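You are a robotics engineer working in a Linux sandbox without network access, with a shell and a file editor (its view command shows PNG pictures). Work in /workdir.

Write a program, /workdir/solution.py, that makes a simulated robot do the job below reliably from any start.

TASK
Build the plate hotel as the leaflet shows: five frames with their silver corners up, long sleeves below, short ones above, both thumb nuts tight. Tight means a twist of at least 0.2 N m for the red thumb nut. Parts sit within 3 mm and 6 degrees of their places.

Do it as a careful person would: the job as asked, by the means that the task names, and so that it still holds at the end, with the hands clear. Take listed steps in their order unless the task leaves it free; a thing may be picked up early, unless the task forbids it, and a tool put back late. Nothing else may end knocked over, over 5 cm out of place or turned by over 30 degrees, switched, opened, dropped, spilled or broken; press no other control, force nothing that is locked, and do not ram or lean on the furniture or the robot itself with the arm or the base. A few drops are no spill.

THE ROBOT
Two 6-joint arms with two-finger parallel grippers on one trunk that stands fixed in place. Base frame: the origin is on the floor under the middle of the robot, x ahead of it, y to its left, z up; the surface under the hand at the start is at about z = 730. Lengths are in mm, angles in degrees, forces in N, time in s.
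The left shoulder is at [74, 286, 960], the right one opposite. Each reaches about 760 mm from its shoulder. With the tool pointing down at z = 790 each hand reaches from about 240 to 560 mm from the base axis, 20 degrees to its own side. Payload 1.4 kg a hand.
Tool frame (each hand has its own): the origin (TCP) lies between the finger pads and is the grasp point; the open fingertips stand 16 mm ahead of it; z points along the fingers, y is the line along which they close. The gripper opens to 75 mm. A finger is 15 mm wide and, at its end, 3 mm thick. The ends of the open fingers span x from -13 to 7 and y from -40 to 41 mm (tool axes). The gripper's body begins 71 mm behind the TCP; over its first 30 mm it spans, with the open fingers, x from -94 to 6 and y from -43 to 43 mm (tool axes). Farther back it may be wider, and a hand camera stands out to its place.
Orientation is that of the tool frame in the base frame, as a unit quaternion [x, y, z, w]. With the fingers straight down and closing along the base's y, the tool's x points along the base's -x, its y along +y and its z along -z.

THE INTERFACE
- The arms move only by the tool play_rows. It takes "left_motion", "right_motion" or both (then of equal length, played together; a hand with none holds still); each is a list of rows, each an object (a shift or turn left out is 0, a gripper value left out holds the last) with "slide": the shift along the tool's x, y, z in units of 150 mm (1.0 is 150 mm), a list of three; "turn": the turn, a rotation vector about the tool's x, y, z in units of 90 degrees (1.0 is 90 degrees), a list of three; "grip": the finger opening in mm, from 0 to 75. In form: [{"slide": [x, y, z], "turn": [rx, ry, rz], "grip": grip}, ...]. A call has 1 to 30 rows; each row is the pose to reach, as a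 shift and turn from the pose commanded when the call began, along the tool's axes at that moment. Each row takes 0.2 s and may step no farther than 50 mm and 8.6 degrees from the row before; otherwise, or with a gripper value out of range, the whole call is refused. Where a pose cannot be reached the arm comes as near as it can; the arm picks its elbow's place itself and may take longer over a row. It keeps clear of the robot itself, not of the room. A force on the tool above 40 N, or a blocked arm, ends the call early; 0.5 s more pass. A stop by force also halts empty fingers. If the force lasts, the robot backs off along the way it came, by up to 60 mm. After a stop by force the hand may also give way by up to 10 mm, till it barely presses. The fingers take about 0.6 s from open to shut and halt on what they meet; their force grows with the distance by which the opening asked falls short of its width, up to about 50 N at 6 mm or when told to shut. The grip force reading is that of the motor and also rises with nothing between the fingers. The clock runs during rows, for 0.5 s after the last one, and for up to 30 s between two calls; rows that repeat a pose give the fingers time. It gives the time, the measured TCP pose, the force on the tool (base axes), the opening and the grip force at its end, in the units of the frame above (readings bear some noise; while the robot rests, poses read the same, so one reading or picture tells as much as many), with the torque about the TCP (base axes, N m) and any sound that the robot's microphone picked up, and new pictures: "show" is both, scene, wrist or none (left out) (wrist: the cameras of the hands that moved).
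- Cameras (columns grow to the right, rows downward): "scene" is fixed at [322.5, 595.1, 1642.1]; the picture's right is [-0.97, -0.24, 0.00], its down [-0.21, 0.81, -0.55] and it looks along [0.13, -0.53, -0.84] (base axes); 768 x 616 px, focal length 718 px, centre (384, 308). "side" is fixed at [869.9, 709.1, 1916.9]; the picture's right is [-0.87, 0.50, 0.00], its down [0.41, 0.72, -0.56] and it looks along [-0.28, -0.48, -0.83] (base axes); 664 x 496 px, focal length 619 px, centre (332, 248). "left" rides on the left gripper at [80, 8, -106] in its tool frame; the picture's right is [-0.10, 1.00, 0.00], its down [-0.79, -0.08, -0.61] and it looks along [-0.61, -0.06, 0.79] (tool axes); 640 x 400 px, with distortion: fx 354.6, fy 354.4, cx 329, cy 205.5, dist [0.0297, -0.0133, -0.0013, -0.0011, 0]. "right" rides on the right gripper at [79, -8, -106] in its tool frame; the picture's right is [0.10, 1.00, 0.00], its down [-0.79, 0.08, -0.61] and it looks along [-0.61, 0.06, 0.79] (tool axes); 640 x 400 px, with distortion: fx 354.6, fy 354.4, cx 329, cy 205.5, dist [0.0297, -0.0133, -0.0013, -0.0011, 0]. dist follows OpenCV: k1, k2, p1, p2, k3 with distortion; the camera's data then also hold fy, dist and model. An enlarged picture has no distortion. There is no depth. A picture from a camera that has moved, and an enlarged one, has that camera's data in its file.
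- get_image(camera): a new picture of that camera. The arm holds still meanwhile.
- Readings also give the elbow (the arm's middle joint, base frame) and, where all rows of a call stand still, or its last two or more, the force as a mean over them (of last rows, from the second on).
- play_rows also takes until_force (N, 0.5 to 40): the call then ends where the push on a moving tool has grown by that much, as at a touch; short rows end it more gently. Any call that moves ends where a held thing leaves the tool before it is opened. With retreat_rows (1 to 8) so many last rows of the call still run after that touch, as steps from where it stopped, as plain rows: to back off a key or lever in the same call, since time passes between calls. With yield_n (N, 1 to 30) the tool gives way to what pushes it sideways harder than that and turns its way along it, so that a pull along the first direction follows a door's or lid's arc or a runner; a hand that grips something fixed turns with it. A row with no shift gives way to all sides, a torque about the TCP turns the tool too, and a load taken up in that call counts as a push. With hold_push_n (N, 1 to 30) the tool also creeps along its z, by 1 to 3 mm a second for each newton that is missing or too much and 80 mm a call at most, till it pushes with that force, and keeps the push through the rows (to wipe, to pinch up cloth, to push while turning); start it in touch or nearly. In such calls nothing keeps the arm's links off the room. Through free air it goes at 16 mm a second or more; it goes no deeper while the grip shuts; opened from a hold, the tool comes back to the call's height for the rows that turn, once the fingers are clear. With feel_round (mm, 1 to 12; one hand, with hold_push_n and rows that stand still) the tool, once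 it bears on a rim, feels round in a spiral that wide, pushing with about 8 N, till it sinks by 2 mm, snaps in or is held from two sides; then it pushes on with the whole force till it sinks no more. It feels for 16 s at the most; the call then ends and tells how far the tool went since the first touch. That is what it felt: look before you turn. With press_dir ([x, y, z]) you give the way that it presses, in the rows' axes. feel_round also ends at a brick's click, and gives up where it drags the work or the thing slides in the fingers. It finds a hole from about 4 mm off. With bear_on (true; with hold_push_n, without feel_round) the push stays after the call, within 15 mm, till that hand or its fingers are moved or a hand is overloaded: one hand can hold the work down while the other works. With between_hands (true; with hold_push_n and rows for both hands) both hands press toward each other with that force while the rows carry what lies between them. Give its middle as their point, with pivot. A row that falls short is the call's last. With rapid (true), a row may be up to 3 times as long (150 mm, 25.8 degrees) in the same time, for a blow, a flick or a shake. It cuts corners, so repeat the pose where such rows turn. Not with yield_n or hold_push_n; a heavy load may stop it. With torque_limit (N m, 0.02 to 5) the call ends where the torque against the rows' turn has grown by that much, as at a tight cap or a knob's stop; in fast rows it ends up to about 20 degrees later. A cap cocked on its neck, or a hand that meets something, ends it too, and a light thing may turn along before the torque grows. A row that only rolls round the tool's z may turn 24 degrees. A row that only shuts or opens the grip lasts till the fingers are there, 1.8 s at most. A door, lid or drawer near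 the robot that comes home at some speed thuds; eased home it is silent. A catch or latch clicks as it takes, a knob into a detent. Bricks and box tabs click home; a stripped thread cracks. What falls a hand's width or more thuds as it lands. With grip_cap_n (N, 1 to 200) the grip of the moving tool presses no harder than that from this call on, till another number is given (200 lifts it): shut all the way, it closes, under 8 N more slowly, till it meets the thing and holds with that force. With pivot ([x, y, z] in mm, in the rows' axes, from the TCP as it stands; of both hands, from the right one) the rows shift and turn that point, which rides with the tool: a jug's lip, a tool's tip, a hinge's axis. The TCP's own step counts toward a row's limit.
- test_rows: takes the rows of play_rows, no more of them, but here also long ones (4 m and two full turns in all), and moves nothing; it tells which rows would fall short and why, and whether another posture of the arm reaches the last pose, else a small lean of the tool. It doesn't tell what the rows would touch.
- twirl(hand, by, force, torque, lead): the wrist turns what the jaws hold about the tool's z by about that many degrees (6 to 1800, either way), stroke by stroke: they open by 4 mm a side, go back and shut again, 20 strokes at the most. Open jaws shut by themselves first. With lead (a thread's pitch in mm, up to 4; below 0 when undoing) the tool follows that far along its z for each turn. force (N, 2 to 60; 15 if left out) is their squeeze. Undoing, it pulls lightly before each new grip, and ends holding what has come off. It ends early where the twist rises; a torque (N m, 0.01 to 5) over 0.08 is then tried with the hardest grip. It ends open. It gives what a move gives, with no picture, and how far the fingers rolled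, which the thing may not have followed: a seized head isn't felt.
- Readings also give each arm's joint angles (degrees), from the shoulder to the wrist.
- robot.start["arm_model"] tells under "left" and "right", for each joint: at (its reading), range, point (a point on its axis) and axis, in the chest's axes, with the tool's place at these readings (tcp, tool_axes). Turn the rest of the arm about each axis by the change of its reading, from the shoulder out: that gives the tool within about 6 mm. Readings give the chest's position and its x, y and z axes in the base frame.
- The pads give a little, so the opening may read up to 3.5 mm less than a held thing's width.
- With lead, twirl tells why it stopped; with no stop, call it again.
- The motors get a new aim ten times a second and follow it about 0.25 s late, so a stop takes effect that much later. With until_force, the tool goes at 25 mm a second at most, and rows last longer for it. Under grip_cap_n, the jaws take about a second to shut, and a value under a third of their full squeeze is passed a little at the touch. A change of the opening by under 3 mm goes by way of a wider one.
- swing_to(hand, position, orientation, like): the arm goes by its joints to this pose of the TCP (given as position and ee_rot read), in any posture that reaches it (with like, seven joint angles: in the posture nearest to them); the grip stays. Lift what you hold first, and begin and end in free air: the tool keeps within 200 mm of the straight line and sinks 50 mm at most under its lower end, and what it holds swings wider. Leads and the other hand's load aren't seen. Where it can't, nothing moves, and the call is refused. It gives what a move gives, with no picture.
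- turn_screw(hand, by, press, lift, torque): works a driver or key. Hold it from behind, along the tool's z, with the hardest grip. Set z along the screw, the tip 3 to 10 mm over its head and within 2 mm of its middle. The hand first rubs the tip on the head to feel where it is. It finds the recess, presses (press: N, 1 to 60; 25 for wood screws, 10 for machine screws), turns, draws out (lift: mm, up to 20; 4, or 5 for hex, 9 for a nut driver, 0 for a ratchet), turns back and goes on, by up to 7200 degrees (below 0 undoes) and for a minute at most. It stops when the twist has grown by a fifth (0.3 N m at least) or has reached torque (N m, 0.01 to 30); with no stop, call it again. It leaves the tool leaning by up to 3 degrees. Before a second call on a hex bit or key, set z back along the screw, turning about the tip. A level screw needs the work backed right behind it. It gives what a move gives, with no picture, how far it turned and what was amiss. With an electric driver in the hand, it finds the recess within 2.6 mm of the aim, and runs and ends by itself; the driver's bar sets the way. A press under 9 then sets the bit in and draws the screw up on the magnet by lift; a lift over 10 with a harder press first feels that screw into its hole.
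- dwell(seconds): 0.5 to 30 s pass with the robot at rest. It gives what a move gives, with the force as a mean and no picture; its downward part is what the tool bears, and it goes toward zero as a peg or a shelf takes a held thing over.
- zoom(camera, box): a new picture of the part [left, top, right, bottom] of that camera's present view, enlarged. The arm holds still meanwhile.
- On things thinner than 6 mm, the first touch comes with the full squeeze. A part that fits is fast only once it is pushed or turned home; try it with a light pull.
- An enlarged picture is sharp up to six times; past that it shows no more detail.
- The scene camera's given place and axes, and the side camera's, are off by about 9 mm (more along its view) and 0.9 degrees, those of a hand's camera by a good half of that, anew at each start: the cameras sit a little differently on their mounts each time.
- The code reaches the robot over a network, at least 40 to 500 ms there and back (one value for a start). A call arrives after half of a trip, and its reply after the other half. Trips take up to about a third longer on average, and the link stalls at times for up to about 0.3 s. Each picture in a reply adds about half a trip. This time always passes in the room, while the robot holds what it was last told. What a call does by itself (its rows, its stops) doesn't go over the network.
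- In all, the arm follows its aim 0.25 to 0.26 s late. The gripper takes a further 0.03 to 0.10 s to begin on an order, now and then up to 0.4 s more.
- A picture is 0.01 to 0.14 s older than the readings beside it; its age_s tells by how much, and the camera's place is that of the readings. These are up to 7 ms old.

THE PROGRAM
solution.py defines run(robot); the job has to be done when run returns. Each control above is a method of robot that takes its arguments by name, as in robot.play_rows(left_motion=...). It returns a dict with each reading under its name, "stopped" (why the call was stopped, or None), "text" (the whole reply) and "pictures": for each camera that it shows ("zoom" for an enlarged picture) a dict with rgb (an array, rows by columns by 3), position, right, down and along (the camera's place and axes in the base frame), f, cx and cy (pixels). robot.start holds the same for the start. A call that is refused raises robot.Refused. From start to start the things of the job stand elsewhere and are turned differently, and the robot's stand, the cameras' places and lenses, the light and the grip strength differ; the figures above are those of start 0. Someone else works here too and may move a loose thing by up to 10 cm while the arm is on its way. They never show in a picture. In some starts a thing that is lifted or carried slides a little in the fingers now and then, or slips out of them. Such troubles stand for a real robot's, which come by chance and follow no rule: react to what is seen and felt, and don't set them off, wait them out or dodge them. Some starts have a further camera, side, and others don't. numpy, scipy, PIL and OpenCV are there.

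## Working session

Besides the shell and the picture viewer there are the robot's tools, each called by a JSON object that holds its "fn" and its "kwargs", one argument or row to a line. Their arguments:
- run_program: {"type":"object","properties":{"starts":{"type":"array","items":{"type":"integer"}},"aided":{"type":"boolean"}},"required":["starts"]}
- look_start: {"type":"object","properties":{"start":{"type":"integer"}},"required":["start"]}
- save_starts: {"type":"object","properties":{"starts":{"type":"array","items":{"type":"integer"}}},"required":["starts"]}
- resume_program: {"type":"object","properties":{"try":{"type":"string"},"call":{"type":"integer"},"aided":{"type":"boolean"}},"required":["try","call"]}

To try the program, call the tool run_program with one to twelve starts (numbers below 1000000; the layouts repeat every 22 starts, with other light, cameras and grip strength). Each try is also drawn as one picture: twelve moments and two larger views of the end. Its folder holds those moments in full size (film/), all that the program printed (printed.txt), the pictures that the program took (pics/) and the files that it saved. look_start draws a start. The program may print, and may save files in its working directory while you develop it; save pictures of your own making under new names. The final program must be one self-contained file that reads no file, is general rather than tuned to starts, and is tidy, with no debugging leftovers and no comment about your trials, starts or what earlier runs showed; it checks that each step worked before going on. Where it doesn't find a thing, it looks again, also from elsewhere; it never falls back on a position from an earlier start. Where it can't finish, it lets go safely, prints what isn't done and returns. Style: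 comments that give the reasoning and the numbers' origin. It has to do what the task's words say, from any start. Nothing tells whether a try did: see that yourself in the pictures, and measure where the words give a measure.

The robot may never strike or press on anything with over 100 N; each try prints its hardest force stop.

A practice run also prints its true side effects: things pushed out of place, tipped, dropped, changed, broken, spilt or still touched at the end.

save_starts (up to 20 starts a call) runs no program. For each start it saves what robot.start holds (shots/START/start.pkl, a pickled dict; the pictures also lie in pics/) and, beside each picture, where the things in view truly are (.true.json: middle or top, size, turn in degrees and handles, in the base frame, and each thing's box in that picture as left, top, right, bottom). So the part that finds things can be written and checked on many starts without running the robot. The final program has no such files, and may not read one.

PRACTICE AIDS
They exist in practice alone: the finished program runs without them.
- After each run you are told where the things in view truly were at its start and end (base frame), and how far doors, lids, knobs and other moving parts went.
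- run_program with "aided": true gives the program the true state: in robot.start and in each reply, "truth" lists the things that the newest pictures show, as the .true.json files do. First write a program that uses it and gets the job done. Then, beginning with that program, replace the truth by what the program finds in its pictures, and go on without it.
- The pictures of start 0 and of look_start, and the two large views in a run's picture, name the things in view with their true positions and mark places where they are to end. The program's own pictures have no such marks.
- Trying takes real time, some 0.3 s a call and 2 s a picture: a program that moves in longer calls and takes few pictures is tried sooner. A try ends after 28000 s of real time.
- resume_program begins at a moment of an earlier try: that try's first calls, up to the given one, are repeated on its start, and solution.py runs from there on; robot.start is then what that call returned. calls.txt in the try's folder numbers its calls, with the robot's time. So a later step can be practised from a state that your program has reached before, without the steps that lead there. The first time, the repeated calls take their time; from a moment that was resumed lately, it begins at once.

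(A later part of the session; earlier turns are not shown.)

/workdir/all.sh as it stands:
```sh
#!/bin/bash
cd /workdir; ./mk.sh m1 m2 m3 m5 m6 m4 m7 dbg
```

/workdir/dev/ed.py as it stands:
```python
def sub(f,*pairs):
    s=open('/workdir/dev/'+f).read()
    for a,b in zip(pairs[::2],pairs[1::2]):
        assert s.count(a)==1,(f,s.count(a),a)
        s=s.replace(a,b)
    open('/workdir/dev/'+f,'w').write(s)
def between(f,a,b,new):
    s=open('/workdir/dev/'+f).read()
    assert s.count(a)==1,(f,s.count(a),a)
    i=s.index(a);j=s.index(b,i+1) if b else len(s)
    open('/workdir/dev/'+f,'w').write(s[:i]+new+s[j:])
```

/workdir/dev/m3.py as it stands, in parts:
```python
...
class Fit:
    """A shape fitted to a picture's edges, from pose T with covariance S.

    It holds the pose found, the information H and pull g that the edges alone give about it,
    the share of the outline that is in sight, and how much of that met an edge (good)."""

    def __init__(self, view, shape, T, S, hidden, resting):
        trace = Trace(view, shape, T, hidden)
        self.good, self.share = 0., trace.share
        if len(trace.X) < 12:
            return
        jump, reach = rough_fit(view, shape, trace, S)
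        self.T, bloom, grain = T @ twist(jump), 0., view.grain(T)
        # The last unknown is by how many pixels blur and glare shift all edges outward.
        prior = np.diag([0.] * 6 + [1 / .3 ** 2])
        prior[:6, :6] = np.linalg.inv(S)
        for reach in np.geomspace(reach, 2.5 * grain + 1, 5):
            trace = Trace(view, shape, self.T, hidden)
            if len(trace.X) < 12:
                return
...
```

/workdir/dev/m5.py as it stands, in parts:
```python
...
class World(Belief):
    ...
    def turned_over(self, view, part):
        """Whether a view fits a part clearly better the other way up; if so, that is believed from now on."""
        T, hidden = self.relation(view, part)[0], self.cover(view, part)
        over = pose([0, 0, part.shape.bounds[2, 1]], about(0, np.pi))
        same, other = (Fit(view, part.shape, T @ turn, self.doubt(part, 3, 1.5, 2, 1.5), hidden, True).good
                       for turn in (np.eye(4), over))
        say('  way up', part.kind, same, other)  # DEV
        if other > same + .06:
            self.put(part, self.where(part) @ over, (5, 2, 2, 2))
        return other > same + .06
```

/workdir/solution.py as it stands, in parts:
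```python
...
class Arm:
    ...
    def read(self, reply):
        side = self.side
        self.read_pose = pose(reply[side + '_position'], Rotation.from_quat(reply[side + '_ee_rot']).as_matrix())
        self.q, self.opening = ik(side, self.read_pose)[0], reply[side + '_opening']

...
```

```bash
cd /workdir; sed -n 1,260p dev/m7.py
```

```text
# ---------------------------------------------------------------- the job

# The leaflet's order, from the base up.
ORDER = ['frame', 'long', 'long'] * 2 + ['frame', 'short', 'short'] * 2 + ['frame', 'nut', 'nut']
NAMES = {'plate': 'peg plate', 'base': 'base', 'frame': 'frame', 'long': 'long sleeve', 'short': 'short sleeve', 'nut': 'thumb nut'}
# In kg, from how far the arms sag under them.
MASS = {'frame': .25, 'long': .02, 'short': .01, 'nut': .01}
# The force in N with which each hand has to pull for the base to slide, from how far the arms lag.
DRAG = 4.5
# The rods' pitch in mm, and how high a nut's foot is when its thread first bites; both were measured on the kit.
THREAD, BITE = 1.25, ROD_TOP - 5
# The twist in N m at which a nut counts as tight: the 0.2 that is asked for, and the reading's noise on top.
TIGHT = .28
# So many steps may pass without a part being fitted; a mishap counts four.
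PATIENCE = 32
# Pad place, azimuth and tilt for the left hand: out of the other's way, and places to look over the table from.
PARKED = (310, 310, 1010), 0, 8
LOOKOUTS = [((400, 250, 900), 10, 5), ((420, 200, 1010), -35, 10), ((380, 330, 860), 25, 15), ((280, 170, 980), -60, -5),
            ((500, 300, 960), 0, 15), ((300, 380, 930), 50, -10), ((560, 200, 930), -60, 25), ((290, 200, 880), -85, 5)]


class Job(Rig):
    def __init__(self, robot):
        super().__init__(robot)
        if hasattr(self, 'tight'): return  # DEV
        self.tight, self.hold, self.searched = set(), None, False

    # -- looking

    def survey(self, camera, view=None):
        view = view or self.look(camera)
        if camera in SIGN and self.world.held(camera) is None:
            self.world.see_fingers(view)
        seen = self.world.survey(view)
        show(self, view)  # DEV
        return seen

    def posture(self, side, place):
        (x, y, z), azimuth, tilt = place
        return ik(side, tool([x, y * SIGN[side], z], azimuth * SIGN[side] * DEG, tilt * DEG))[0]

    def park(self, *sides):
        for side in sides:
            self.travel(side, self.posture(side, PARKED))

    def look_from(self, side, place):
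        q = self.posture(side, place)
        if self.world.clearance(balls(side, q[None], 75), arm=OTHER[side])[0] > 25:
            self.travel(side, q, grip=75)
            self.survey(side)

    def get_ready(self):
        """Find the parts.  Seeing the same ones from several postures also shows how each arm's readings err."""
        world = self.world
        if world.parts: return resumed(self)  # DEV
        for side in SIGN:
            world.see_fingers(self.views[side])
        for camera in sorted(self.views, key=lambda name: name in SIGN):
            world.survey(self.views[camera])
            show(self, self.views[camera])  # DEV
        self.park(*SIGN)
        for side in SIGN:
            for place in LOOKOUTS[:4]:
                self.look_from(side, place)
            self.park(side)
        for camera in self.views:
            self.survey(camera)

    def search(self, kind):
        """Look for what is missing: on the rods, where a part may have slipped on, then all over the table."""
        world = self.world
        for side in world.due()[:1 if kind == 'frame' else 2] if kind in world.fallen else ():
            if kind in world.missing():
                self.find_on_rod(Part(kind), side, BITE if kind == 'nut' else world.top(side))
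        for place, side in product(LOOKOUTS, SIGN):
            if world.missing():
                self.look_from(side, place)
            for camera in set(self.views) - set(SIGN) if world.missing() else ():
                self.survey(camera)
        self.searched = True

    # -- taking and setting down

    def take(self, hold):
        """Pick a part up, and measure how it sits in the hand."""
        world, part, side, grasp, self.hold = self.world, hold.part, hold.side, hold.grasp, hold
        say('take', part.kind, side, hold.stance[:3, 3], 'cost', hold.cost, 'tilt', np.arccos(-(hold.stance @ grasp.coming)[2, 2]) / DEG, 'width', grasp.width, 'pitch', pitch_of(hold.stance))  # DEV
        self.park(OTHER[side])
        self.travel(side, ik(side, shifted(hold.pose, HOVER * UP))[0], grip=grasp.opening)
        world.loosen(part, 3, .3, 3, .3)
        view = self.look(side)
        if part not in self.survey(side, view):
            world.forget(part)
            raise Mishap('the %s is not where it was' % NAMES[part.kind])
        if part.kind in ('frame', 'nut') and world.turned_over(view, part):
            raise Mishap('the %s lies the other way up' % NAMES[part.kind])
        stance = min(world.stances(part, side), key=lambda T: norm(norm((T - hold.stance)[:3, :3])))
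        if norm(stance[:3, 3] - hold.stance[:3, 3]) > 12 or abs(stance - hold.stance)[:3, :3].max() > .2:
            raise Mishap('the %s has been moved' % NAMES[part.kind])
        hold.stance, T = stance, stance @ grasp.coming
        self.go(side, shifted(T, 9 * UP), 20)
        self.go(side, T, 5)
        # A finger that touches a standing sleeve 4 mm before the other would tip it over.
        if self.trim(side, T, [PAD], 1.2, 3, (.8, .8, 1)) > 3.5:
            raise Mishap('the fingers do not get round the %s' % NAMES[part.kind])
        if not self.shut([side], grasp.width):
            say('  shut', self.arms[side].opening)  # DEV
            raise Mishap('the fingers missed the %s' % NAMES[part.kind])
        say('  shut', self.arms[side].opening, self.reply[side + '_gripper_force'])  # DEV
        # The fingers centre the part between them; along their pads it stays where it stood.
        off = (apply(inv(world.where(side)), apply(T, PAD)) - PAD) * [1, 0, 1]
        world.put(part, world.where(side) @ pose(off) @ inv(grasp.held), self.unsure(part, 1), side)
        self.arms[side].load = MASS[part.kind] * GRAVITY, part.rest[:3, 3]
        self.go(side, shifted(world.where(side), 15 * UP), 8)
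        self.go(side, shifted(T, HOVER * UP), 20)
        self.check_hold(side, grasp.width)

    @staticmethod
    def unsure(part, times):
        """Doubt about a held part's pose.  A frame is held by one end, so a small turn moves its middle."""
        return np.array([2.5, 2.5, 1.5, 2] if part.kind == 'frame' else [1.2, 1.2, 2, 2]) * times

    def check_hold(self, side, width):
        """Look at a held part.  It may have slid, so the search is wider than the doubt about it."""
        world, part = self.world, self.world.held(side)
        view = self.look(side)
        world.loosen(part, *self.unsure(part, .5))
        if self.grips(side, width) and not world.see(view, part).taken:
            world.loosen(part, *self.unsure(part, 3))
            if not world.see(view, part).taken:
                show(self, view)  # DEV
                raise Mishap('the %s is not seen in the hand' % NAMES[part.kind])
        show(self, view)  # DEV
        if not self.grips(side, width):
            raise Mishap('the %s has slipped out' % NAMES[part.kind])
        return view

    def placing(self, side, T):
        """The tool pose that has the held part at T."""
        return T @ inv(self.world.where(self.world.held(side))) @ self.world.where(side)

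    def let_go(self, side, opening, T, doubt, holder=None):
        part = self.world.held(side)
        self.arms[side].load = NO_LOAD
        self.grip([side], opening)
        self.world.put(part, T, doubt, holder)

    def set_down(self, side, T, opening):
        self.travel(side, ik(side, self.placing(side, shifted(T, HOVER * UP)))[0])
        self.go(side, self.placing(side, shifted(T, 7 * UP)), 18)
        self.go(side, self.placing(side, shifted(T, -1.5 * UP)), 3, free=False)
        self.let_go(side, opening, T, (4, .3, 4, .3))
        self.rise(side, HOVER, 18)
        self.survey(side)

    def fetch(self, part, sides, keep):
        """Put a part where it is out of the way and easy to take; what hinders that goes first."""
        world = self.world
        for _ in range(3):
            holds = world.fetching(part)
            if not holds or not holds[0].blockers:
                break
            part, sides, keep = holds[0].blockers[0], SIGN, keep + [(Cloud(holds[0].cloud), np.eye(4))]
        # A nut that has fallen over is first stood up, by quarter turns, for whichever hand.
        sides = SIGN if part.kind == 'nut' and world.where(part)[2, 2] < .7 else sides
        for pitch in (0, 90, 270):
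            tried = set()
            for hold in holds:
                if not hold.blockers and hold.can_rest(pitch) and (hold.side, hold.grasp) not in tried and len(tried) < 8:
                    tried.add((hold.side, hold.grasp))
                    T = world.spot(hold, pitch, sides, keep)
                    if T is not None:
                        say('fetch to', T[:3, 3], yaw_of(T) / DEG, pitch)  # DEV
                        self.take(hold)
                        return self.set_down(hold.side, T, hold.grasp.opening)
        raise Mishap('a %s cannot be fetched' % NAMES[part.kind])

    def drag(self, way, hauls):
        """Slide the base to its working place by its rods.  At over 2 kg it is too heavy to lift at full reach."""
        world, base = self.world, self.world.base()
        say('drag', way[0, :3, 3], yaw_of(way[0]) / DEG, way[-1, :3, 3], yaw_of(way[-1]) / DEG, [(h.pad, round(h.tilt / DEG), round(h.aside / DEG)) for h in hauls])  # DEV
        for haul in hauls:
            self.travel(haul.side, ik(haul.side, haul.poses(way[0], 45))[0], grip=40)
            world.loosen(base, 2, 0, 1)
            self.survey(haul.side)
        now = world.where(world.base())
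        if abs(now - way[0])[:3, 3].max() > 8 or abs(wrap(yaw_of(now) - yaw_of(way[0]))) > .1:
            raise Mishap('the base has been moved')
        self.together({haul.side: haul.poses(now[None]) for haul in hauls}, 12)
        if not self.shut(SIGN, 2 * ROD_RADIUS, 30):
            raise Mishap('the fingers missed a rod')
        # The arms are soft, so each is led by the force that its rod takes, and each leg starts from where they got to.
        for goal in way[[2, 4, 6, 8, 8]]:
            turn = wrap(yaw_of(goal) - yaw_of(now))
            moves = [((goal - now) @ haul.pad)[:3] for haul in hauls]
            if norm(moves).max() > 7:
                for haul, move in zip(hauls, moves):
                    self.arms[haul.side].load = -DRAG * move / norm(moves).max(), PAD
                self.together({haul.side: haul.poses(sweep(now, goal, turn)[1:]) for haul in hauls}, 9, free=False)
                a, b = (apply(world.where(haul.side), PALM) for haul in sorted(hauls, key=lambda haul: haul.pad[0]))
                now = flat(*(a + b)[:2] / 2, np.arctan2(*(b - a)[1::-1]))
                world.put(base, now, (5, .1, 3, .05))
                say('  dragged', (goal - now)[:3, 3], wrap(yaw_of(goal) - yaw_of(now)) / DEG, a, b)  # DEV
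        for arm in self.arms.values():
            arm.load = NO_LOAD
        self.together({haul.side: haul.poses(now[None]) for haul in hauls}, 9, free=False)
        self.grip(SIGN, 40)
        self.together({haul.side: haul.poses(now[None], 45) for haul in hauls}, 15)
        for side in SIGN:
            self.survey(side)

    # -- threading

    def measure_at_rod(self, side, width, points):
        """Measure the held part against the rods, from its own hand and, across that, from the other.

        Tells whether the other hand's enlarged picture showed the part with a rod."""
        world, part, base, other = self.world, self.world.held(side), self.world.base(), OTHER[side]
        served = SIGN if part.kind == 'frame' else [side]
        world.loosen(base, .7, 0, .3)
        view = self.check_hold(side, width)
        world.see(view, base)
        world.see_rod(view, base, world.end(side), max(world.top(side), ROD_TOP - 70))
        show(self, view, 'rod')  # DEV
        view = self.look(other)
        world.see(view, base)
        world.see(view, part)
        show(self, view, 'obs')  # DEV
        view = self.zoom(other, points, 15)
        seen = world.see(view, part).taken
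        rods = [world.see_rod(view, base, world.end(s), max(world.top(s), ROD_TOP - 70)).taken for s in served]
        show(self, view, 'zoom')  # DEV
        return seen and any(rods)

    def thread(self, side, grasp):
        """Put the held part on its rod, or a frame on both, and follow it down as far as the hand can."""
        world, part, other = self.world, self.world.held(side), OTHER[side]
        kind, holes = part.kind, np.array([(SPAN, 0, 0), (-SPAN, 0, 0)] if part.kind == 'frame' else [(0., 0, 0)])
        held = lambda: inv(world.where(part)) @ world.where(side)
        cost, azimuth = world.threading(kind, side, held(), grasp.width)
        if cost == np.inf:
            raise Mishap('the %s sits badly in the hand' % NAMES[kind])
        at = lambda foot: world.seat(kind, side, foot, azimuth) @ held()
        over_tip = lambda: apply(world.where(part), holes)[:, 2].max() - TABLE - ROD_TOP
        tips = apply(world.seat(kind, side, ROD_TOP, azimuth), holes)
        points = np.concatenate([tips + h * UP for h in (-30, -10, 8)] + [
            apply(world.seat(kind, side, ROD_TOP + 6, azimuth), part.shape.marks)])

        def lined_up():
            """Measure and trim in turn.  The chamfers catch a rod from 2.5 mm off; half of that is left for the measuring."""
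            for _ in range(4):
                if not self.measure_at_rod(side, grasp.width, points):
                    return False
                before = apply(world.where(part), holes)
                left = self.trim(side, at(ROD_TOP + 6), apply(inv(held()), holes), .7, 4)
                say('  left', left, 'moved', norm(apply(world.where(part), holes) - before).max())  # DEV
                if left < 1.3 and norm(apply(world.where(part), holes) - before).max() < 5:
                    break
```

```bash
cd /workdir; sed -n 260,490p dev/m7.py; cat dev/dbg.py; cat dev/dry.py
```

```text
                    break
            return left < 2.5

        self.travel(side, ik(side, at(ROD_TOP + 24))[0])
        for _ in range(4):
            self.travel(other, world.viewpoint(other, points, ik(side, at(ROD_TOP + 6))[0]), grip=75)
            self.go(side, at(ROD_TOP + 7), 8)
            if lined_up():
                # A part that has missed stops on the rod's tip.  A nut drops only 5 mm before its thread bites.
                self.sink(side, over_tip() + (7 if kind == 'nut' else 11))
                say('  sunk', -over_tip(), self.arms[side].lag() / DEG)  # DEV
                if over_tip() < (-3 if kind == 'nut' else -5.5):
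                    break
            self.rise(side, 18 - over_tip(), 8)
            self.take_charge(side)
            world.distrust(other)
        else:
            raise Mishap('the %s does not go on its rod' % NAMES[kind])
        opening, grip, seat = grasp.width + 14, held(), BITE if kind == 'nut' else world.top(side)
        if kind == 'nut':
            # A first turn, with a light push, starts the thread, so that the nut can't wobble when it is let go.
            turned = np.clip(world.stroke(side, grip)[1], azimuth - 60 * DEG, azimuth)
            self.shut([side], grasp.width, 20)
            self.turn(side, grip, BITE - 3, azimuth, turned, free=False)
        else:
            foot = world.depth(side, grip, kind, azimuth, opening)
            self.go(side, at(foot), 12, free=False)
            say('  down to', foot, 'seat', seat, world.where(part)[2, 3] - TABLE, self.arms[side].strain() / DEG)  # DEV
        self.let_go(side, opening, world.seat(kind, side, seat), (.4, .3, .2, .3), world.base())
        if kind == 'nut':
            self.turn(side, grip, BITE, turned, azimuth)
        self.go(side, world.seat(kind, side, ROD_TOP + 12 + 8 * (kind == 'nut'), azimuth) @ grip, 20, free=False)
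        if self.find_on_rod(part, side, seat) is None:
            raise Mishap('the %s is not seen on its seat' % NAMES[kind])

    def find_on_rod(self, part, side, foot):
        """Look for a part on a side's rod with its foot about so high.  Gives the height found, or None and loses it."""
        world = self.world
        world.put(part, world.seat(part.kind, side, foot), (.4, 1.5, .2, .3), world.base())
        for camera in (OTHER[side], side):
            points = apply(world.where(part), part.shape.marks)
            self.travel(camera, world.viewpoint(camera, points, world.joints(OTHER[camera])), grip=75)
            world.loosen(world.base(), 1, 0, .5)
            view = self.look(camera)
            world.see(view, world.base())
            seen = world.see(view, part, .55).taken
            show(self, view, 'confirm')  # DEV
            if seen:
                say('  found at', world.where(part)[2, 3] - TABLE, foot)  # DEV
                return world.where(part)[2, 3] - TABLE
            world.distrust(camera)
        world.lose(part)
        return None

    # -- the nuts

    def turn(self, side, held, foot, a, b, **options):
        """Swing a hand round its rod from one azimuth to another, as if it held a nut with its foot so high."""
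        azimuths = np.linspace(a, b, int(abs(b - a) / (7.5 * DEG)) + 2)[1:]
        self.follow({side: ik(side, self.world.seat('nut', side, foot, azimuths) @ held)[0]}, **options)

    def screw(self, nut, side):
        """Turn a nut down stroke by stroke, till the pads slip on it at a twist that is high enough.

        twirl would need the tool upright over the rod, which is out of reach."""
        world, seat, width = self.world, self.world.top(side) - nut.shape.height, 2 * nut.shape.radius
        held = max((holding((0, 0, 13.5), 0, tilt * DEG) for tilt in (30, 38, 22, 46)),
                   key=lambda held: round(np.ptp(world.stroke(side, held)), 3))
        first, last = world.stroke(side, held)
        if first - last < 30 * DEG:
            raise Mishap('the %s hand has no room to turn its nut' % side)
        middle, foot = (first + last) / 2, max(world.where(nut)[2, 3] - TABLE, seat)
        say('screw', side, first / DEG, last / DEG, foot, np.arccos(-held[2, 2]) / DEG)  # DEV
        self.park(OTHER[side])
        self.travel(side, ik(side, world.seat('nut', side, foot + 28, middle) @ held)[0], grip=width + 15)
        world.loosen(world.base(), 1, 0, .5)
        view = self.look(side)
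        self.survey(side, view)
        if not world.see(view, nut, .5).taken and self.find_on_rod(nut, side, foot) is None:
            raise Mishap('the thumb nut is not on its rod')
        self.travel(side, ik(side, world.seat('nut', side, foot + 28, middle) @ held)[0], grip=width + 15)
        self.go(side, world.seat('nut', side, foot, middle) @ held, 10)
        # The joints' friction shows in the torque that is read, so a stroke with open fingers gives its zero.
        self.turn(side, held, foot, middle, last)
        zero, squeeze, twists = self.reply[side + '_wrist_torque'][2], 38, [0]
        while min(twists[-2:]) < TIGHT:
            if len(twists) > 60:
                raise Mishap('the thumb nut does not get tight')
            # Long strokes with a light grip run it down.  Near its seat they are short and the grip is firm:
            # the pads slip at about 0.011 N m for each newton, which keeps the thread from being stripped.
            start = first if foot > seat else min(first, last + 55 * DEG)
            self.turn(side, held, foot, last, start)
            if not self.shut([side], width, 20 if foot > seat else squeeze):
                raise Mishap('the fingers missed the thumb nut')
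            self.turn(side, held, foot - .5, start, last, free=False)
            twists.append(self.reply[side + '_wrist_torque'][2] - zero)
            say('  turned', foot, self.arms[side].opening, self.reply[side + '_gripper_force'], untwist(inv(world.seat('nut', side, foot, last)) @ world.where(side) @ inv(held)) / np.repeat([1, DEG], 3), 'twist', twists[-1], zero)  # DEV
            squeeze += 6 * (foot <= seat and TIGHT / 2 < twists[-1] < TIGHT)
            # The pads give and creep, so the nut follows only nine tenths of a stroke.
            foot = max(foot - .9 * THREAD * (start - last) / (2 * np.pi), seat)
            world.put(nut, world.seat('nut', side, foot), (.3, 1, 0, .3), world.base())
            self.grip([side], width + 15)
        self.turn(side, held, foot, last, middle)
        self.rise(side, 30, 15)
        found = self.find_on_rod(nut, side, seat)
        if found is None or found > seat + 2.5:
            raise Mishap('the thumb nut is not seen down on the frame')
        self.tight.add(side)

    # -- the whole

    def step(self):
        """Do the next thing: tighten a nut, look for what is missing, make room, move the base, fetch a part or fit one."""
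        world, self.hold = self.world, None
        self.survey('scene')
        for side in SIGN:
            # Rows are shifts from the last command, so an error in that would stay; each step starts afresh.
            self.arms[side].astray = True
            for part in world.threaded(side):
                if part.kind == 'nut' and side not in self.tight:
                    return self.screw(part, side)
        kind = ORDER[len(world.stack())]
        lacking = [NAMES[needed] for needed in (*SINGLE, kind) if not world.loose(needed)]
        if world.missing() and not self.searched:
            return self.search(kind)
        if lacking:
            raise Mishap('no %s is to be found' % lacking[0])
        way, hauls, chores = world.station()
        keep = [(YARD, T) for T in (way[::2] if hauls else way[:1])]
        if chores:
            return self.fetch(chores[0], SIGN, keep)
        if hauls:
            return self.drag(way, hauls)
        best = {(part, side): world.best_hold(part, side) for part in world.loose(kind) for side in SIGN}
        # Of parts that come in pairs, each arm takes first what the other could not use.
        worth = lambda part, side: (min(best[part, side][0], 200) + norm(world.middle(part) - root(side)) / 50
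                                    - (kind != 'frame') * min(best[part, OTHER[side]][0], 200) / 3)
        part, side = min(product(world.loose(kind), world.due()), key=lambda pair: worth(*pair))
        hold = best[part, side][1]
        if hold is None:
            return self.fetch(part, [side], keep)
        if hold.blockers:
            return self.fetch(hold.blockers[0], SIGN, keep + [(Cloud(hold.cloud), np.eye(4))])
        self.take(hold)
        self.thread(side, hold.grasp)

    def recover(self):
        """Get both hands free and empty: a part that is still held goes back to where it was taken."""
        world = self.world
        for side, arm in self.arms.items():
            if world.held(side) and arm.opening < 9:
                world.lose(world.held(side))
            if not world.held(side):
                arm.load = NO_LOAD
            self.take_charge(side)
            if not world.held(side) and arm.opening < 50:
                self.grip([side], arm.opening + 18)
        for side, arm in self.arms.items():
            part = world.held(side)
            if part:
                skin = spread(part.shape.skin, world.where(part)[None])
                low = TABLE + ROD_TOP + 15 - skin[..., 2].min()
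                if low > 0 and gap(skin, TOWER, world.where(world.base()))[0] < 1:
                    self.rise(side, low, 12)
                self.set_down(side, self.hold.stance, arm.opening + 18)
        self.park(*SIGN)

    def attempt(self, action):
        """Whether an action went without a mishap."""
        try:
            action()
            return True
        except (Mishap, self.robot.Refused) as mishap:
            print('At %.0f s: %s.' % (self.reply['t'], mishap))
            say('MISHAP', mishap)  # DEV
            self.world.failed_holds += [self.hold] if self.hold and action == self.step else []
            self.searched = False
            return False

    def lower(self, side):
        """Bring what a hand holds straight down till it rests on something."""
        world = self.world
        part = world.held(side)
        height = apply(world.where(part), part.shape.skin)[:, 2].min() - TABLE
        self.go(side, shifted(world.where(side), -height * UP), 10, free=False, until_force=15)

    def build(self):
        progress = lambda: len(self.world.stack()) + len(self.tight)
        fine, patience = self.attempt(self.get_ready), PATIENCE
        while len(self.tight) < 2 and patience > 0:
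            keep_state(self, fine)  # DEV
            before = progress()
            fine = self.attempt(self.step if fine else self.recover)
            patience -= 1 if fine else 4
            if progress() > before:
                patience, self.world.failed_views = PATIENCE, []
        if not self.attempt(self.recover):
            for side in SIGN:
                if self.world.held(side):
                    self.attempt(lambda: self.lower(side))
                    self.attempt(lambda: self.grip([side], 75))
                    self.world.lose(self.world.held(side))
            self.attempt(self.recover)

    def report(self):
        undone = ['%s (part %d of %d) not fitted' % (NAMES[kind], i + 1, len(ORDER))
                  for i, kind in enumerate(ORDER) if i >= len(self.world.stack())]
        undone += ['%s thumb nut not tight' % side for side in SIGN if side not in self.tight]
        print('Not done: %s.' % '; '.join(undone) if undone else 'The plate hotel is built and both thumb nuts are tight.')


def run(robot):
    job = Job(counted(robot))  # DEV
    try:  # DEV
        job.build()  # DEV
        job.report()  # DEV
    except SystemExit:  # DEV
        pass  # DEV
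    finally:  # DEV
        finish(job)  # DEV
    return  # DEV
    job = Job(robot)
    job.build()
    job.report()


import pickle,time,os
np.set_printoptions(precision=2,suppress=True,linewidth=220,legacy='1.25')
LOG=[];NPIC=[0];FITS=[];TRUTH=[];NOW=[0];T0=time.process_time()
OUT=[None]
def say(*a):
    if OUT[0] is None: OUT[0]=open('say.txt','w')
    print('%6.1f'%NOW[0],*[round(float(x),2) if isinstance(x,(float,np.floating)) else x for x in a],file=OUT[0],flush=True)
def log(rig):
    NOW[0]=rig.reply['t']
    LOG.append(dict(t=rig.reply['t'],stopped=rig.reply['stopped'],**{s:dict(q=a.q,cmd=a.command,way=a.way,lead=a.lead(a.q),open=a.opening,load=a.load,moved=a.moved,F=rig.reply[s+'_ft_force'],M=rig.reply[s+'_wrist_torque']) for s,a in rig.arms.items()}))
    txt=rig.reply['text']
    for w in ('thud','crack','click','short','Sound','sound'):
        if w in txt: say('  TEXT',txt[max(0,txt.find(w)-60):txt.find(w)+140].replace('\n',' | '));break
def finish(job):
    pickle.dump(LOG,open('log.pkl','wb'));say('END cpu',time.process_time()-T0);print('stack',len(job.world.stack()),'tight',job.tight,'t',job.reply['t'])
KIND={'hotel base':'base','plate frame':'frame','long sleeve':'long','short sleeve':'short','red thumb nut':'nut'}
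HALFH={'base':107,'frame':9,'long':20,'short':12,'nut':8,'plate':3}
def show(rig,view,name=''):
    B=rig.world
    txt=' '.join('%s%s%.2f/%.2f'%('rod' if isinstance(f,RodFit) else p.kind[:2],'' if f.taken else '!',f.good,f.share) for p,f in FITS if f.share>.15 and (name or p.holder in SIGN or not f.taken))
    draw(B,view,view.camera+name)
    if TRUTH and (name or view.camera in SIGN):
        for k,e,t in compare(B,TRUTH,True)[0]:
            if e is not None and (k=='base' or t['centre'][2]>775): txt+=' |%s %s'%(k,e)
    say('    pic',NPIC[0],view.camera,name,txt)
def draw(B,view,name=None,hulls=False,save=True):
    im=cv2.resize((255*(view.rgb/255.)**.7).astype(np.uint8),None,fx=2,fy=2,interpolation=cv2.INTER_CUBIC)
    if hulls: im[cv2.resize(np.uint8(np.isfinite(B.depths(view,[]))),None,fx=2,fy=2)>0,0]=200
    for p,f in FITS:
        if not hasattr(f,'trace'): continue
        uv=f.trace.uv if hasattr(f,'rod') else view.px(apply(f.T,f.trace.X))
        for u,m in zip(uv,f.met): cv2.circle(im,tuple(int(v) for v in (u*2+.5)*16),16,((0,255,0) if f.taken else (255,160,0)) if m else (255,0,0),-1,cv2.LINE_AA,4)
        cv2.putText(im,'%s %.2f/%.2f'%(p.kind[:2],f.good,f.share),tuple(int(v) for v in uv.mean(0)*2+[12,-12]),0,.5,(255,0,255),1,cv2.LINE_AA)
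    FITS.clear()
    if save: NPIC[0]+=1;cv2.imwrite('d%03d_%s.jpg'%(NPIC[0],name or view.camera),im[...,::-1],[cv2.IMWRITE_JPEG_QUALITY,75])
    return im
def compare(B,truth,held=False):
    """match parts to truth; returns text"""
    out=[];left=[p for p in B.parts if not held or p.kind=='base' or p.holder in SIGN]
    for t in truth:
        k=KIND.get(t['name']);L=[p for p in left if p.kind==k]
        d=lambda p:apply(B.where(p),[0,0,HALFH[k]])-t['centre']
        p=min(L,key=lambda p:norm(d(p))) if L else None
        if p is None or norm(d(p))>(15 if held else 40): out.append((k,None,t));continue
        left.remove(p);T=B.where(p)
        out.append((k,np.r_[d(p),wrap(yaw_of(T)/DEG-t['yaw'],180) if k in('frame','base') else np.arccos(abs(T[2,2]))/DEG-t['tilt']],t))
    return out,[p for p in left if p.kind!='plate']

import sys,types,copy
CALLS=[0]
class counted:
    def __init__(s,r): s.r=r
    def __getattr__(s,n):
        v=getattr(s.r,n)
        if n in('start','Refused'): return v
        def f(**k):
            CALLS[0]+=1;return v(**k)
        return f
def as_module():
    m=types.ModuleType('sol');m.__dict__.update(globals());sys.modules['sol']=m
    for c in list(globals().values()):
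        if isinstance(c,type) and c.__name__ in('Arm','Planner','Part','View','Slab','Barrel','Hold','Grasp'): c.__module__='sol'
def keep_state(job,fine):
    if job.robot.__class__.__name__!='counted': return
    as_module();d={k:v for k,v in vars(job).items() if k not in('robot','reply')}
    d['views']={k:copy.copy(v) for k,v in job.views.items()}
    for v in d['views'].values(): v.rgb,v.mixes=None,{}
    say('STATE',CALLS[0],len(job.world.stack()),fine)
    pickle.dump((d,CALLS[0],fine),open('state_%d.pkl'%CALLS[0],'wb'))
    if os.path.exists('/workdir/dev/stop') or os.path.exists('stop'): raise SystemExit
def restore(job):
    if not job.reply['t']>0: return False
    as_module();d,CALLS[0],job.was_fine=pickle.load(open(open('/workdir/dev/resume.txt').read().strip(),'rb'));vars(job).update(d)
    for p in job.world.parts: p.shape=SHAPES[p.kind]
    return True
def resumed(job):
    if os.path.exists('/workdir/dev/hook.py'): exec(open('/workdir/dev/hook.py').read(),globals());hook(job)
    if not job.was_fine: job.recover()
"""offline dry run: perfect arms, perfect belief"""
from env import *
import io,contextlib
g=build('m1','m2','m3','m5','m6','m4','m7','dbg');globals().update(g)
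from lay import layout
g['show']=lambda *a:None
PLATE=[(409,30),(410,30),(410,30),(360,-70),(460,-20),(409,30),(360,30),(409,30),(410,30),(310,30),(409,-20),(360,-20),(409,30),(410,-70),(409,30),(409,30),(410,30),(360,-20),(360,30),(409,-70),(409,-20),(310,30)]
class F: taken=True
class Dry(Job):
    def __init__(s,n,seed=0):
        st=start(n)
        class R: start=st;Refused=KeyboardInterrupt
        super().__init__(R);w=s.world;s.rows=0;s.ev=[];s.worst=99;w.turned_over=lambda *a:False;s.tw=0
        w.see=w.see_rod=lambda *a,**k:F;w.see_fingers=lambda v:F;w.survey=lambda v:list(w.parts);w.slack=lambda side,q:0*q
        w.put(Part('plate'),flat(*PLATE[n%22],np.pi/2),(0,));rng=np.random.default_rng(seed)
        L=layout(n%22);mv=rng.integers(len(L)) if seed else -1
        for i,t in enumerate(L):
            k=KIND[t['name']];c=np.array(t['centre'],float)
            R_=about(2,t['yaw']*DEG)
            if t['tilt']>45: R_=about(2,LY[n%22]*DEG)@about(1,np.pi/2)
            if k=='nut' and NUT: rng2=np.random.default_rng(n+i+NUT[0]);pit=rng2.choice([90,180]);R_=about(2,rng2.uniform(0,7))@about(1,pit*DEG);c[2]+=5.6*(pit==90);s.ev.append('[nut%d]'%pit)
            p=Part(k);w.put(p,pose(c-R_[:,2]*HALFH[k],R_),(0,))
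            if i==mv: moved=p
        s.ready=False
        if seed:
            for _ in range(200):
                a=rng.uniform(0,7);T=shifted(w.where(moved),rng.uniform(50,100)*np.array([np.cos(a),np.sin(a),0]));T[2,3]-=w.floor(w.middle(moved))-TABLE if moved.kind!='base' else 0
                if w.on_table(apply(T,moved.shape.skin),15).all() and all(gap(spread(moved.shape.skin,T[None]),TOWER if o.kind=='base' else o.shape,w.where(o))[0]>12 and (moved.kind!='base' or gap(spread(o.shape.skin,w.where(o)[None]),TOWER,T)[0]>12) for o in w.parts if o is not moved) and min(bearing(x,T[:3,3])[0] for x in SIGN)<max(690,min(bearing(x,w.where(moved)[:3,3])[0] for x in SIGN)):
                    w.put(moved,T,(0,));s.ev.append('[%s>%d,%d]'%(moved.kind,*T[:2,3]));break
    def get_ready(s):
        s.park(*SIGN)
        for side in SIGN:
            for place in LOOKOUTS: s.look_from(side,place)
            s.park(side)
    def attempt(s,a):
        ok=super().attempt(a)
        if not ok:
            s.ev.append('!')
            if s.ev.count('!')>4: raise SystemExit
        return ok
    def turn(s,side,held,foot,a,b,**o):
        super().turn(side,held,foot,a,b,**o);s.reply={**s.reply,side+'_wrist_torque':[0,0,.4*(s.arms[side].opening<30 and foot<202.1)]}
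    def screw(s,nut,side): s.width=27.2;super().screw(nut,side)
    def take_charge(s,side): s.arms[side].astray=False
    def look(s,c): return s.views[c]
    def zoom(s,c,*a): return s.views[c]
    def follow(s,paths,grip=None,free=True,**o):
        for side,p in paths.items():
            p=np.array(p);s.rows+=len(p)+4
            if (p<LOW).any() or (p>HIGH).any(): say('LIMIT',side,(p.min(0)/DEG,p.max(0)/DEG));s.ev.append('LIMIT')
            s.arms[side].q=s.arms[side].command=p[-1]
            if grip is not None: s.arms[side].opening=grip
        NOW[0]=s.rows*.2
    def grip(s,sides,opening,**o):
        for side in sides: s.arms[side].opening=opening or s.width
    def nudge(s,side,step): s.arms[side].q=s.arms[side].q+step
    def take(s,h): s.width=h.grasp.width;s.ev.append('%s%s%d'%(h.side[0].upper(),h.part.kind[0],round(np.arccos(-(h.stance@h.grasp.coming)[2,2])/DEG)));super().take(h)
    def set_down(s,*a): s.ev[-1]='('+s.ev[-1]+')';super().set_down(*a)
    def drag(s,way,h): T=way[-1];s.width=8;s.ev.append('BASE%d,%d,%d@%d,%d'%(*T[:2,3],yaw_of(T)/DEG,h[0].pad[2],h[1].pad[2]));super().drag(way,h)
NUT=[int(os.environ['NUT'])] if 'NUT' in os.environ else []
LY={0:0,1:0,6:0,12:0}
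def lying_yaws():
    for n in LY:
        s=start(n+22 if n==12 else n);arms={k:Arm(k,s) for k in SIGN};B=World(arms);V={k:View(k,p) for k,p in s['pictures'].items()}
        for k in SIGN: B.mounts[k]=inv(arms[k].read_pose)@V[k].given;B.see_fingers(V[k])
        for k in ('scene','side','left','right'):
            if k in V: B.survey(V[k])
        print(n,[(p.kind,np.arctan2(*B.where(p)[1::-1,2])/DEG) for p in B.parts if abs(B.where(p)[2,2])<.7])
if __name__=='__main__':
    if sys.argv[1]=='y': lying_yaws();sys.exit()
    for a in sys.argv[1:]:
        n,seed=(list(map(int,a.split(':')))+[0])[:2];g['OUT'][0]=open('/tmp/dry_%s.txt'%a,'w');t0=time.time();j=Dry(n,seed);buf=io.StringIO()
        try:
            with contextlib.redirect_stdout(buf): j.build()
        except SystemExit: pass
        print(a,'OK' if len(j.tight)==2 else 'FAIL',' '.join(set(l.split(':')[1] for l in buf.getvalue().splitlines())),'%ds cpu%d'%(j.rows*.2,time.time()-t0),' '.join(j.ev),flush=True)
```

```bash
cd /workdir; cp dev_bak7/m3.py dev/m3.py; sed -i "s/between('m3.py','''    \"\"\"Convex outlines/between('m5.py','''    \"\"\"Convex outlines/" /tmp/e.py; python3 /tmp/e.py && diff -rq dev dev_bak7; export OMP_NUM_THREADS=1; cd dev; (python3 dry.py 10 & python3 dry.py 5; wait)
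```

```text
Files dev/dbg.py and dev_bak7/dbg.py differ
Files dev/dry.py and dev_bak7/dry.py differ
Files dev/m2.py and dev_bak7/m2.py differ
Files dev/m3.py and dev_bak7/m3.py differ
Files dev/m4.py and dev_bak7/m4.py differ
Files dev/m5.py and dev_bak7/m5.py differ
Files dev/m7.py and dev_bak7/m7.py differ
10 OK  910s cpu24 Lf40 Rl38 Ll38 Rf40 Rl38 Ll38 Lf40 Rs38 Ls38 Lf40 Rs38 Ls38 Rf40 Rn38 Ln50
5 OK  921s cpu25 BASE524,30,-89@90,90 Lf34 Rl38 Ll38 Lf40 Rl38 Ll38 Rf40 Rs38 Ls38 Lf40 Rs38 Ls38 Rf40 Rn38 Ln33
```

```bash
cd /workdir; grep END runs/020*/say.txt; cat > /tmp/e2.py <<'EOF'
import sys;sys.path.insert(0,'/workdir/dev')
from ed import *
sub('m3.py','''the share of the outline that is in sight, and how much of that met an edge (good)."""''',
'''the share of the outline that is in sight, how much of that met an edge (sharp), and that with allowances (good)."""''',
'''        self.good, self.share = 0., trace.share
        if len(trace.X) < 12:
            return
        jump''','''        self.sharp, self.good, self.share = 0., 0., trace.share
        if len(trace.X) < 12:
            return
        jump''',
'''            self.good = met.sum() / (len(met) - .75 * (mute & ~met).sum())''','''            self.sharp, self.good = met.mean(), met.sum() / (len(met) - .75 * (mute & ~met).sum())''')
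sub('m5.py','hidden, True).good','hidden, True).sharp')
EOF
python3 /tmp/e2.py; ./all.sh; touch dev/nuttruth; rm -f dev/stop; ls dev/hook* ; python3 -c "
import ast;ast.parse(open('solution.py').read())"; free -m; cat mk.sh; cat dev/env.py
```

```text
runs/020_start10/say.txt:1551.5 END cpu 79.79
runs/020_start5/say.txt:1842.4 END cpu 106.84
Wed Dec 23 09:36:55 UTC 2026
               total        used        free      shared  buff/cache   available
Mem:            3984         402        3492          13         318        3582
Swap:              0           0           0
#!/bin/bash
cd /workdir/dev; for n in "$@"; do cat $n.py; done > ../solution.py; python3 -m py_compile ../solution.py; date
import sys,pickle,json,glob,time
sys.path.insert(0,'/workdir/dev')
def build(*mods):
    g={}
    for m in mods: exec(compile(open('/workdir/dev/%s.py'%m).read(),m+'.py','exec'),g)
    return g
def start(n): return pickle.load(open('/workdir/shots/%d/start.pkl'%n,'rb'))ls: cannot access 'dev/hook*': No such file or directory
```

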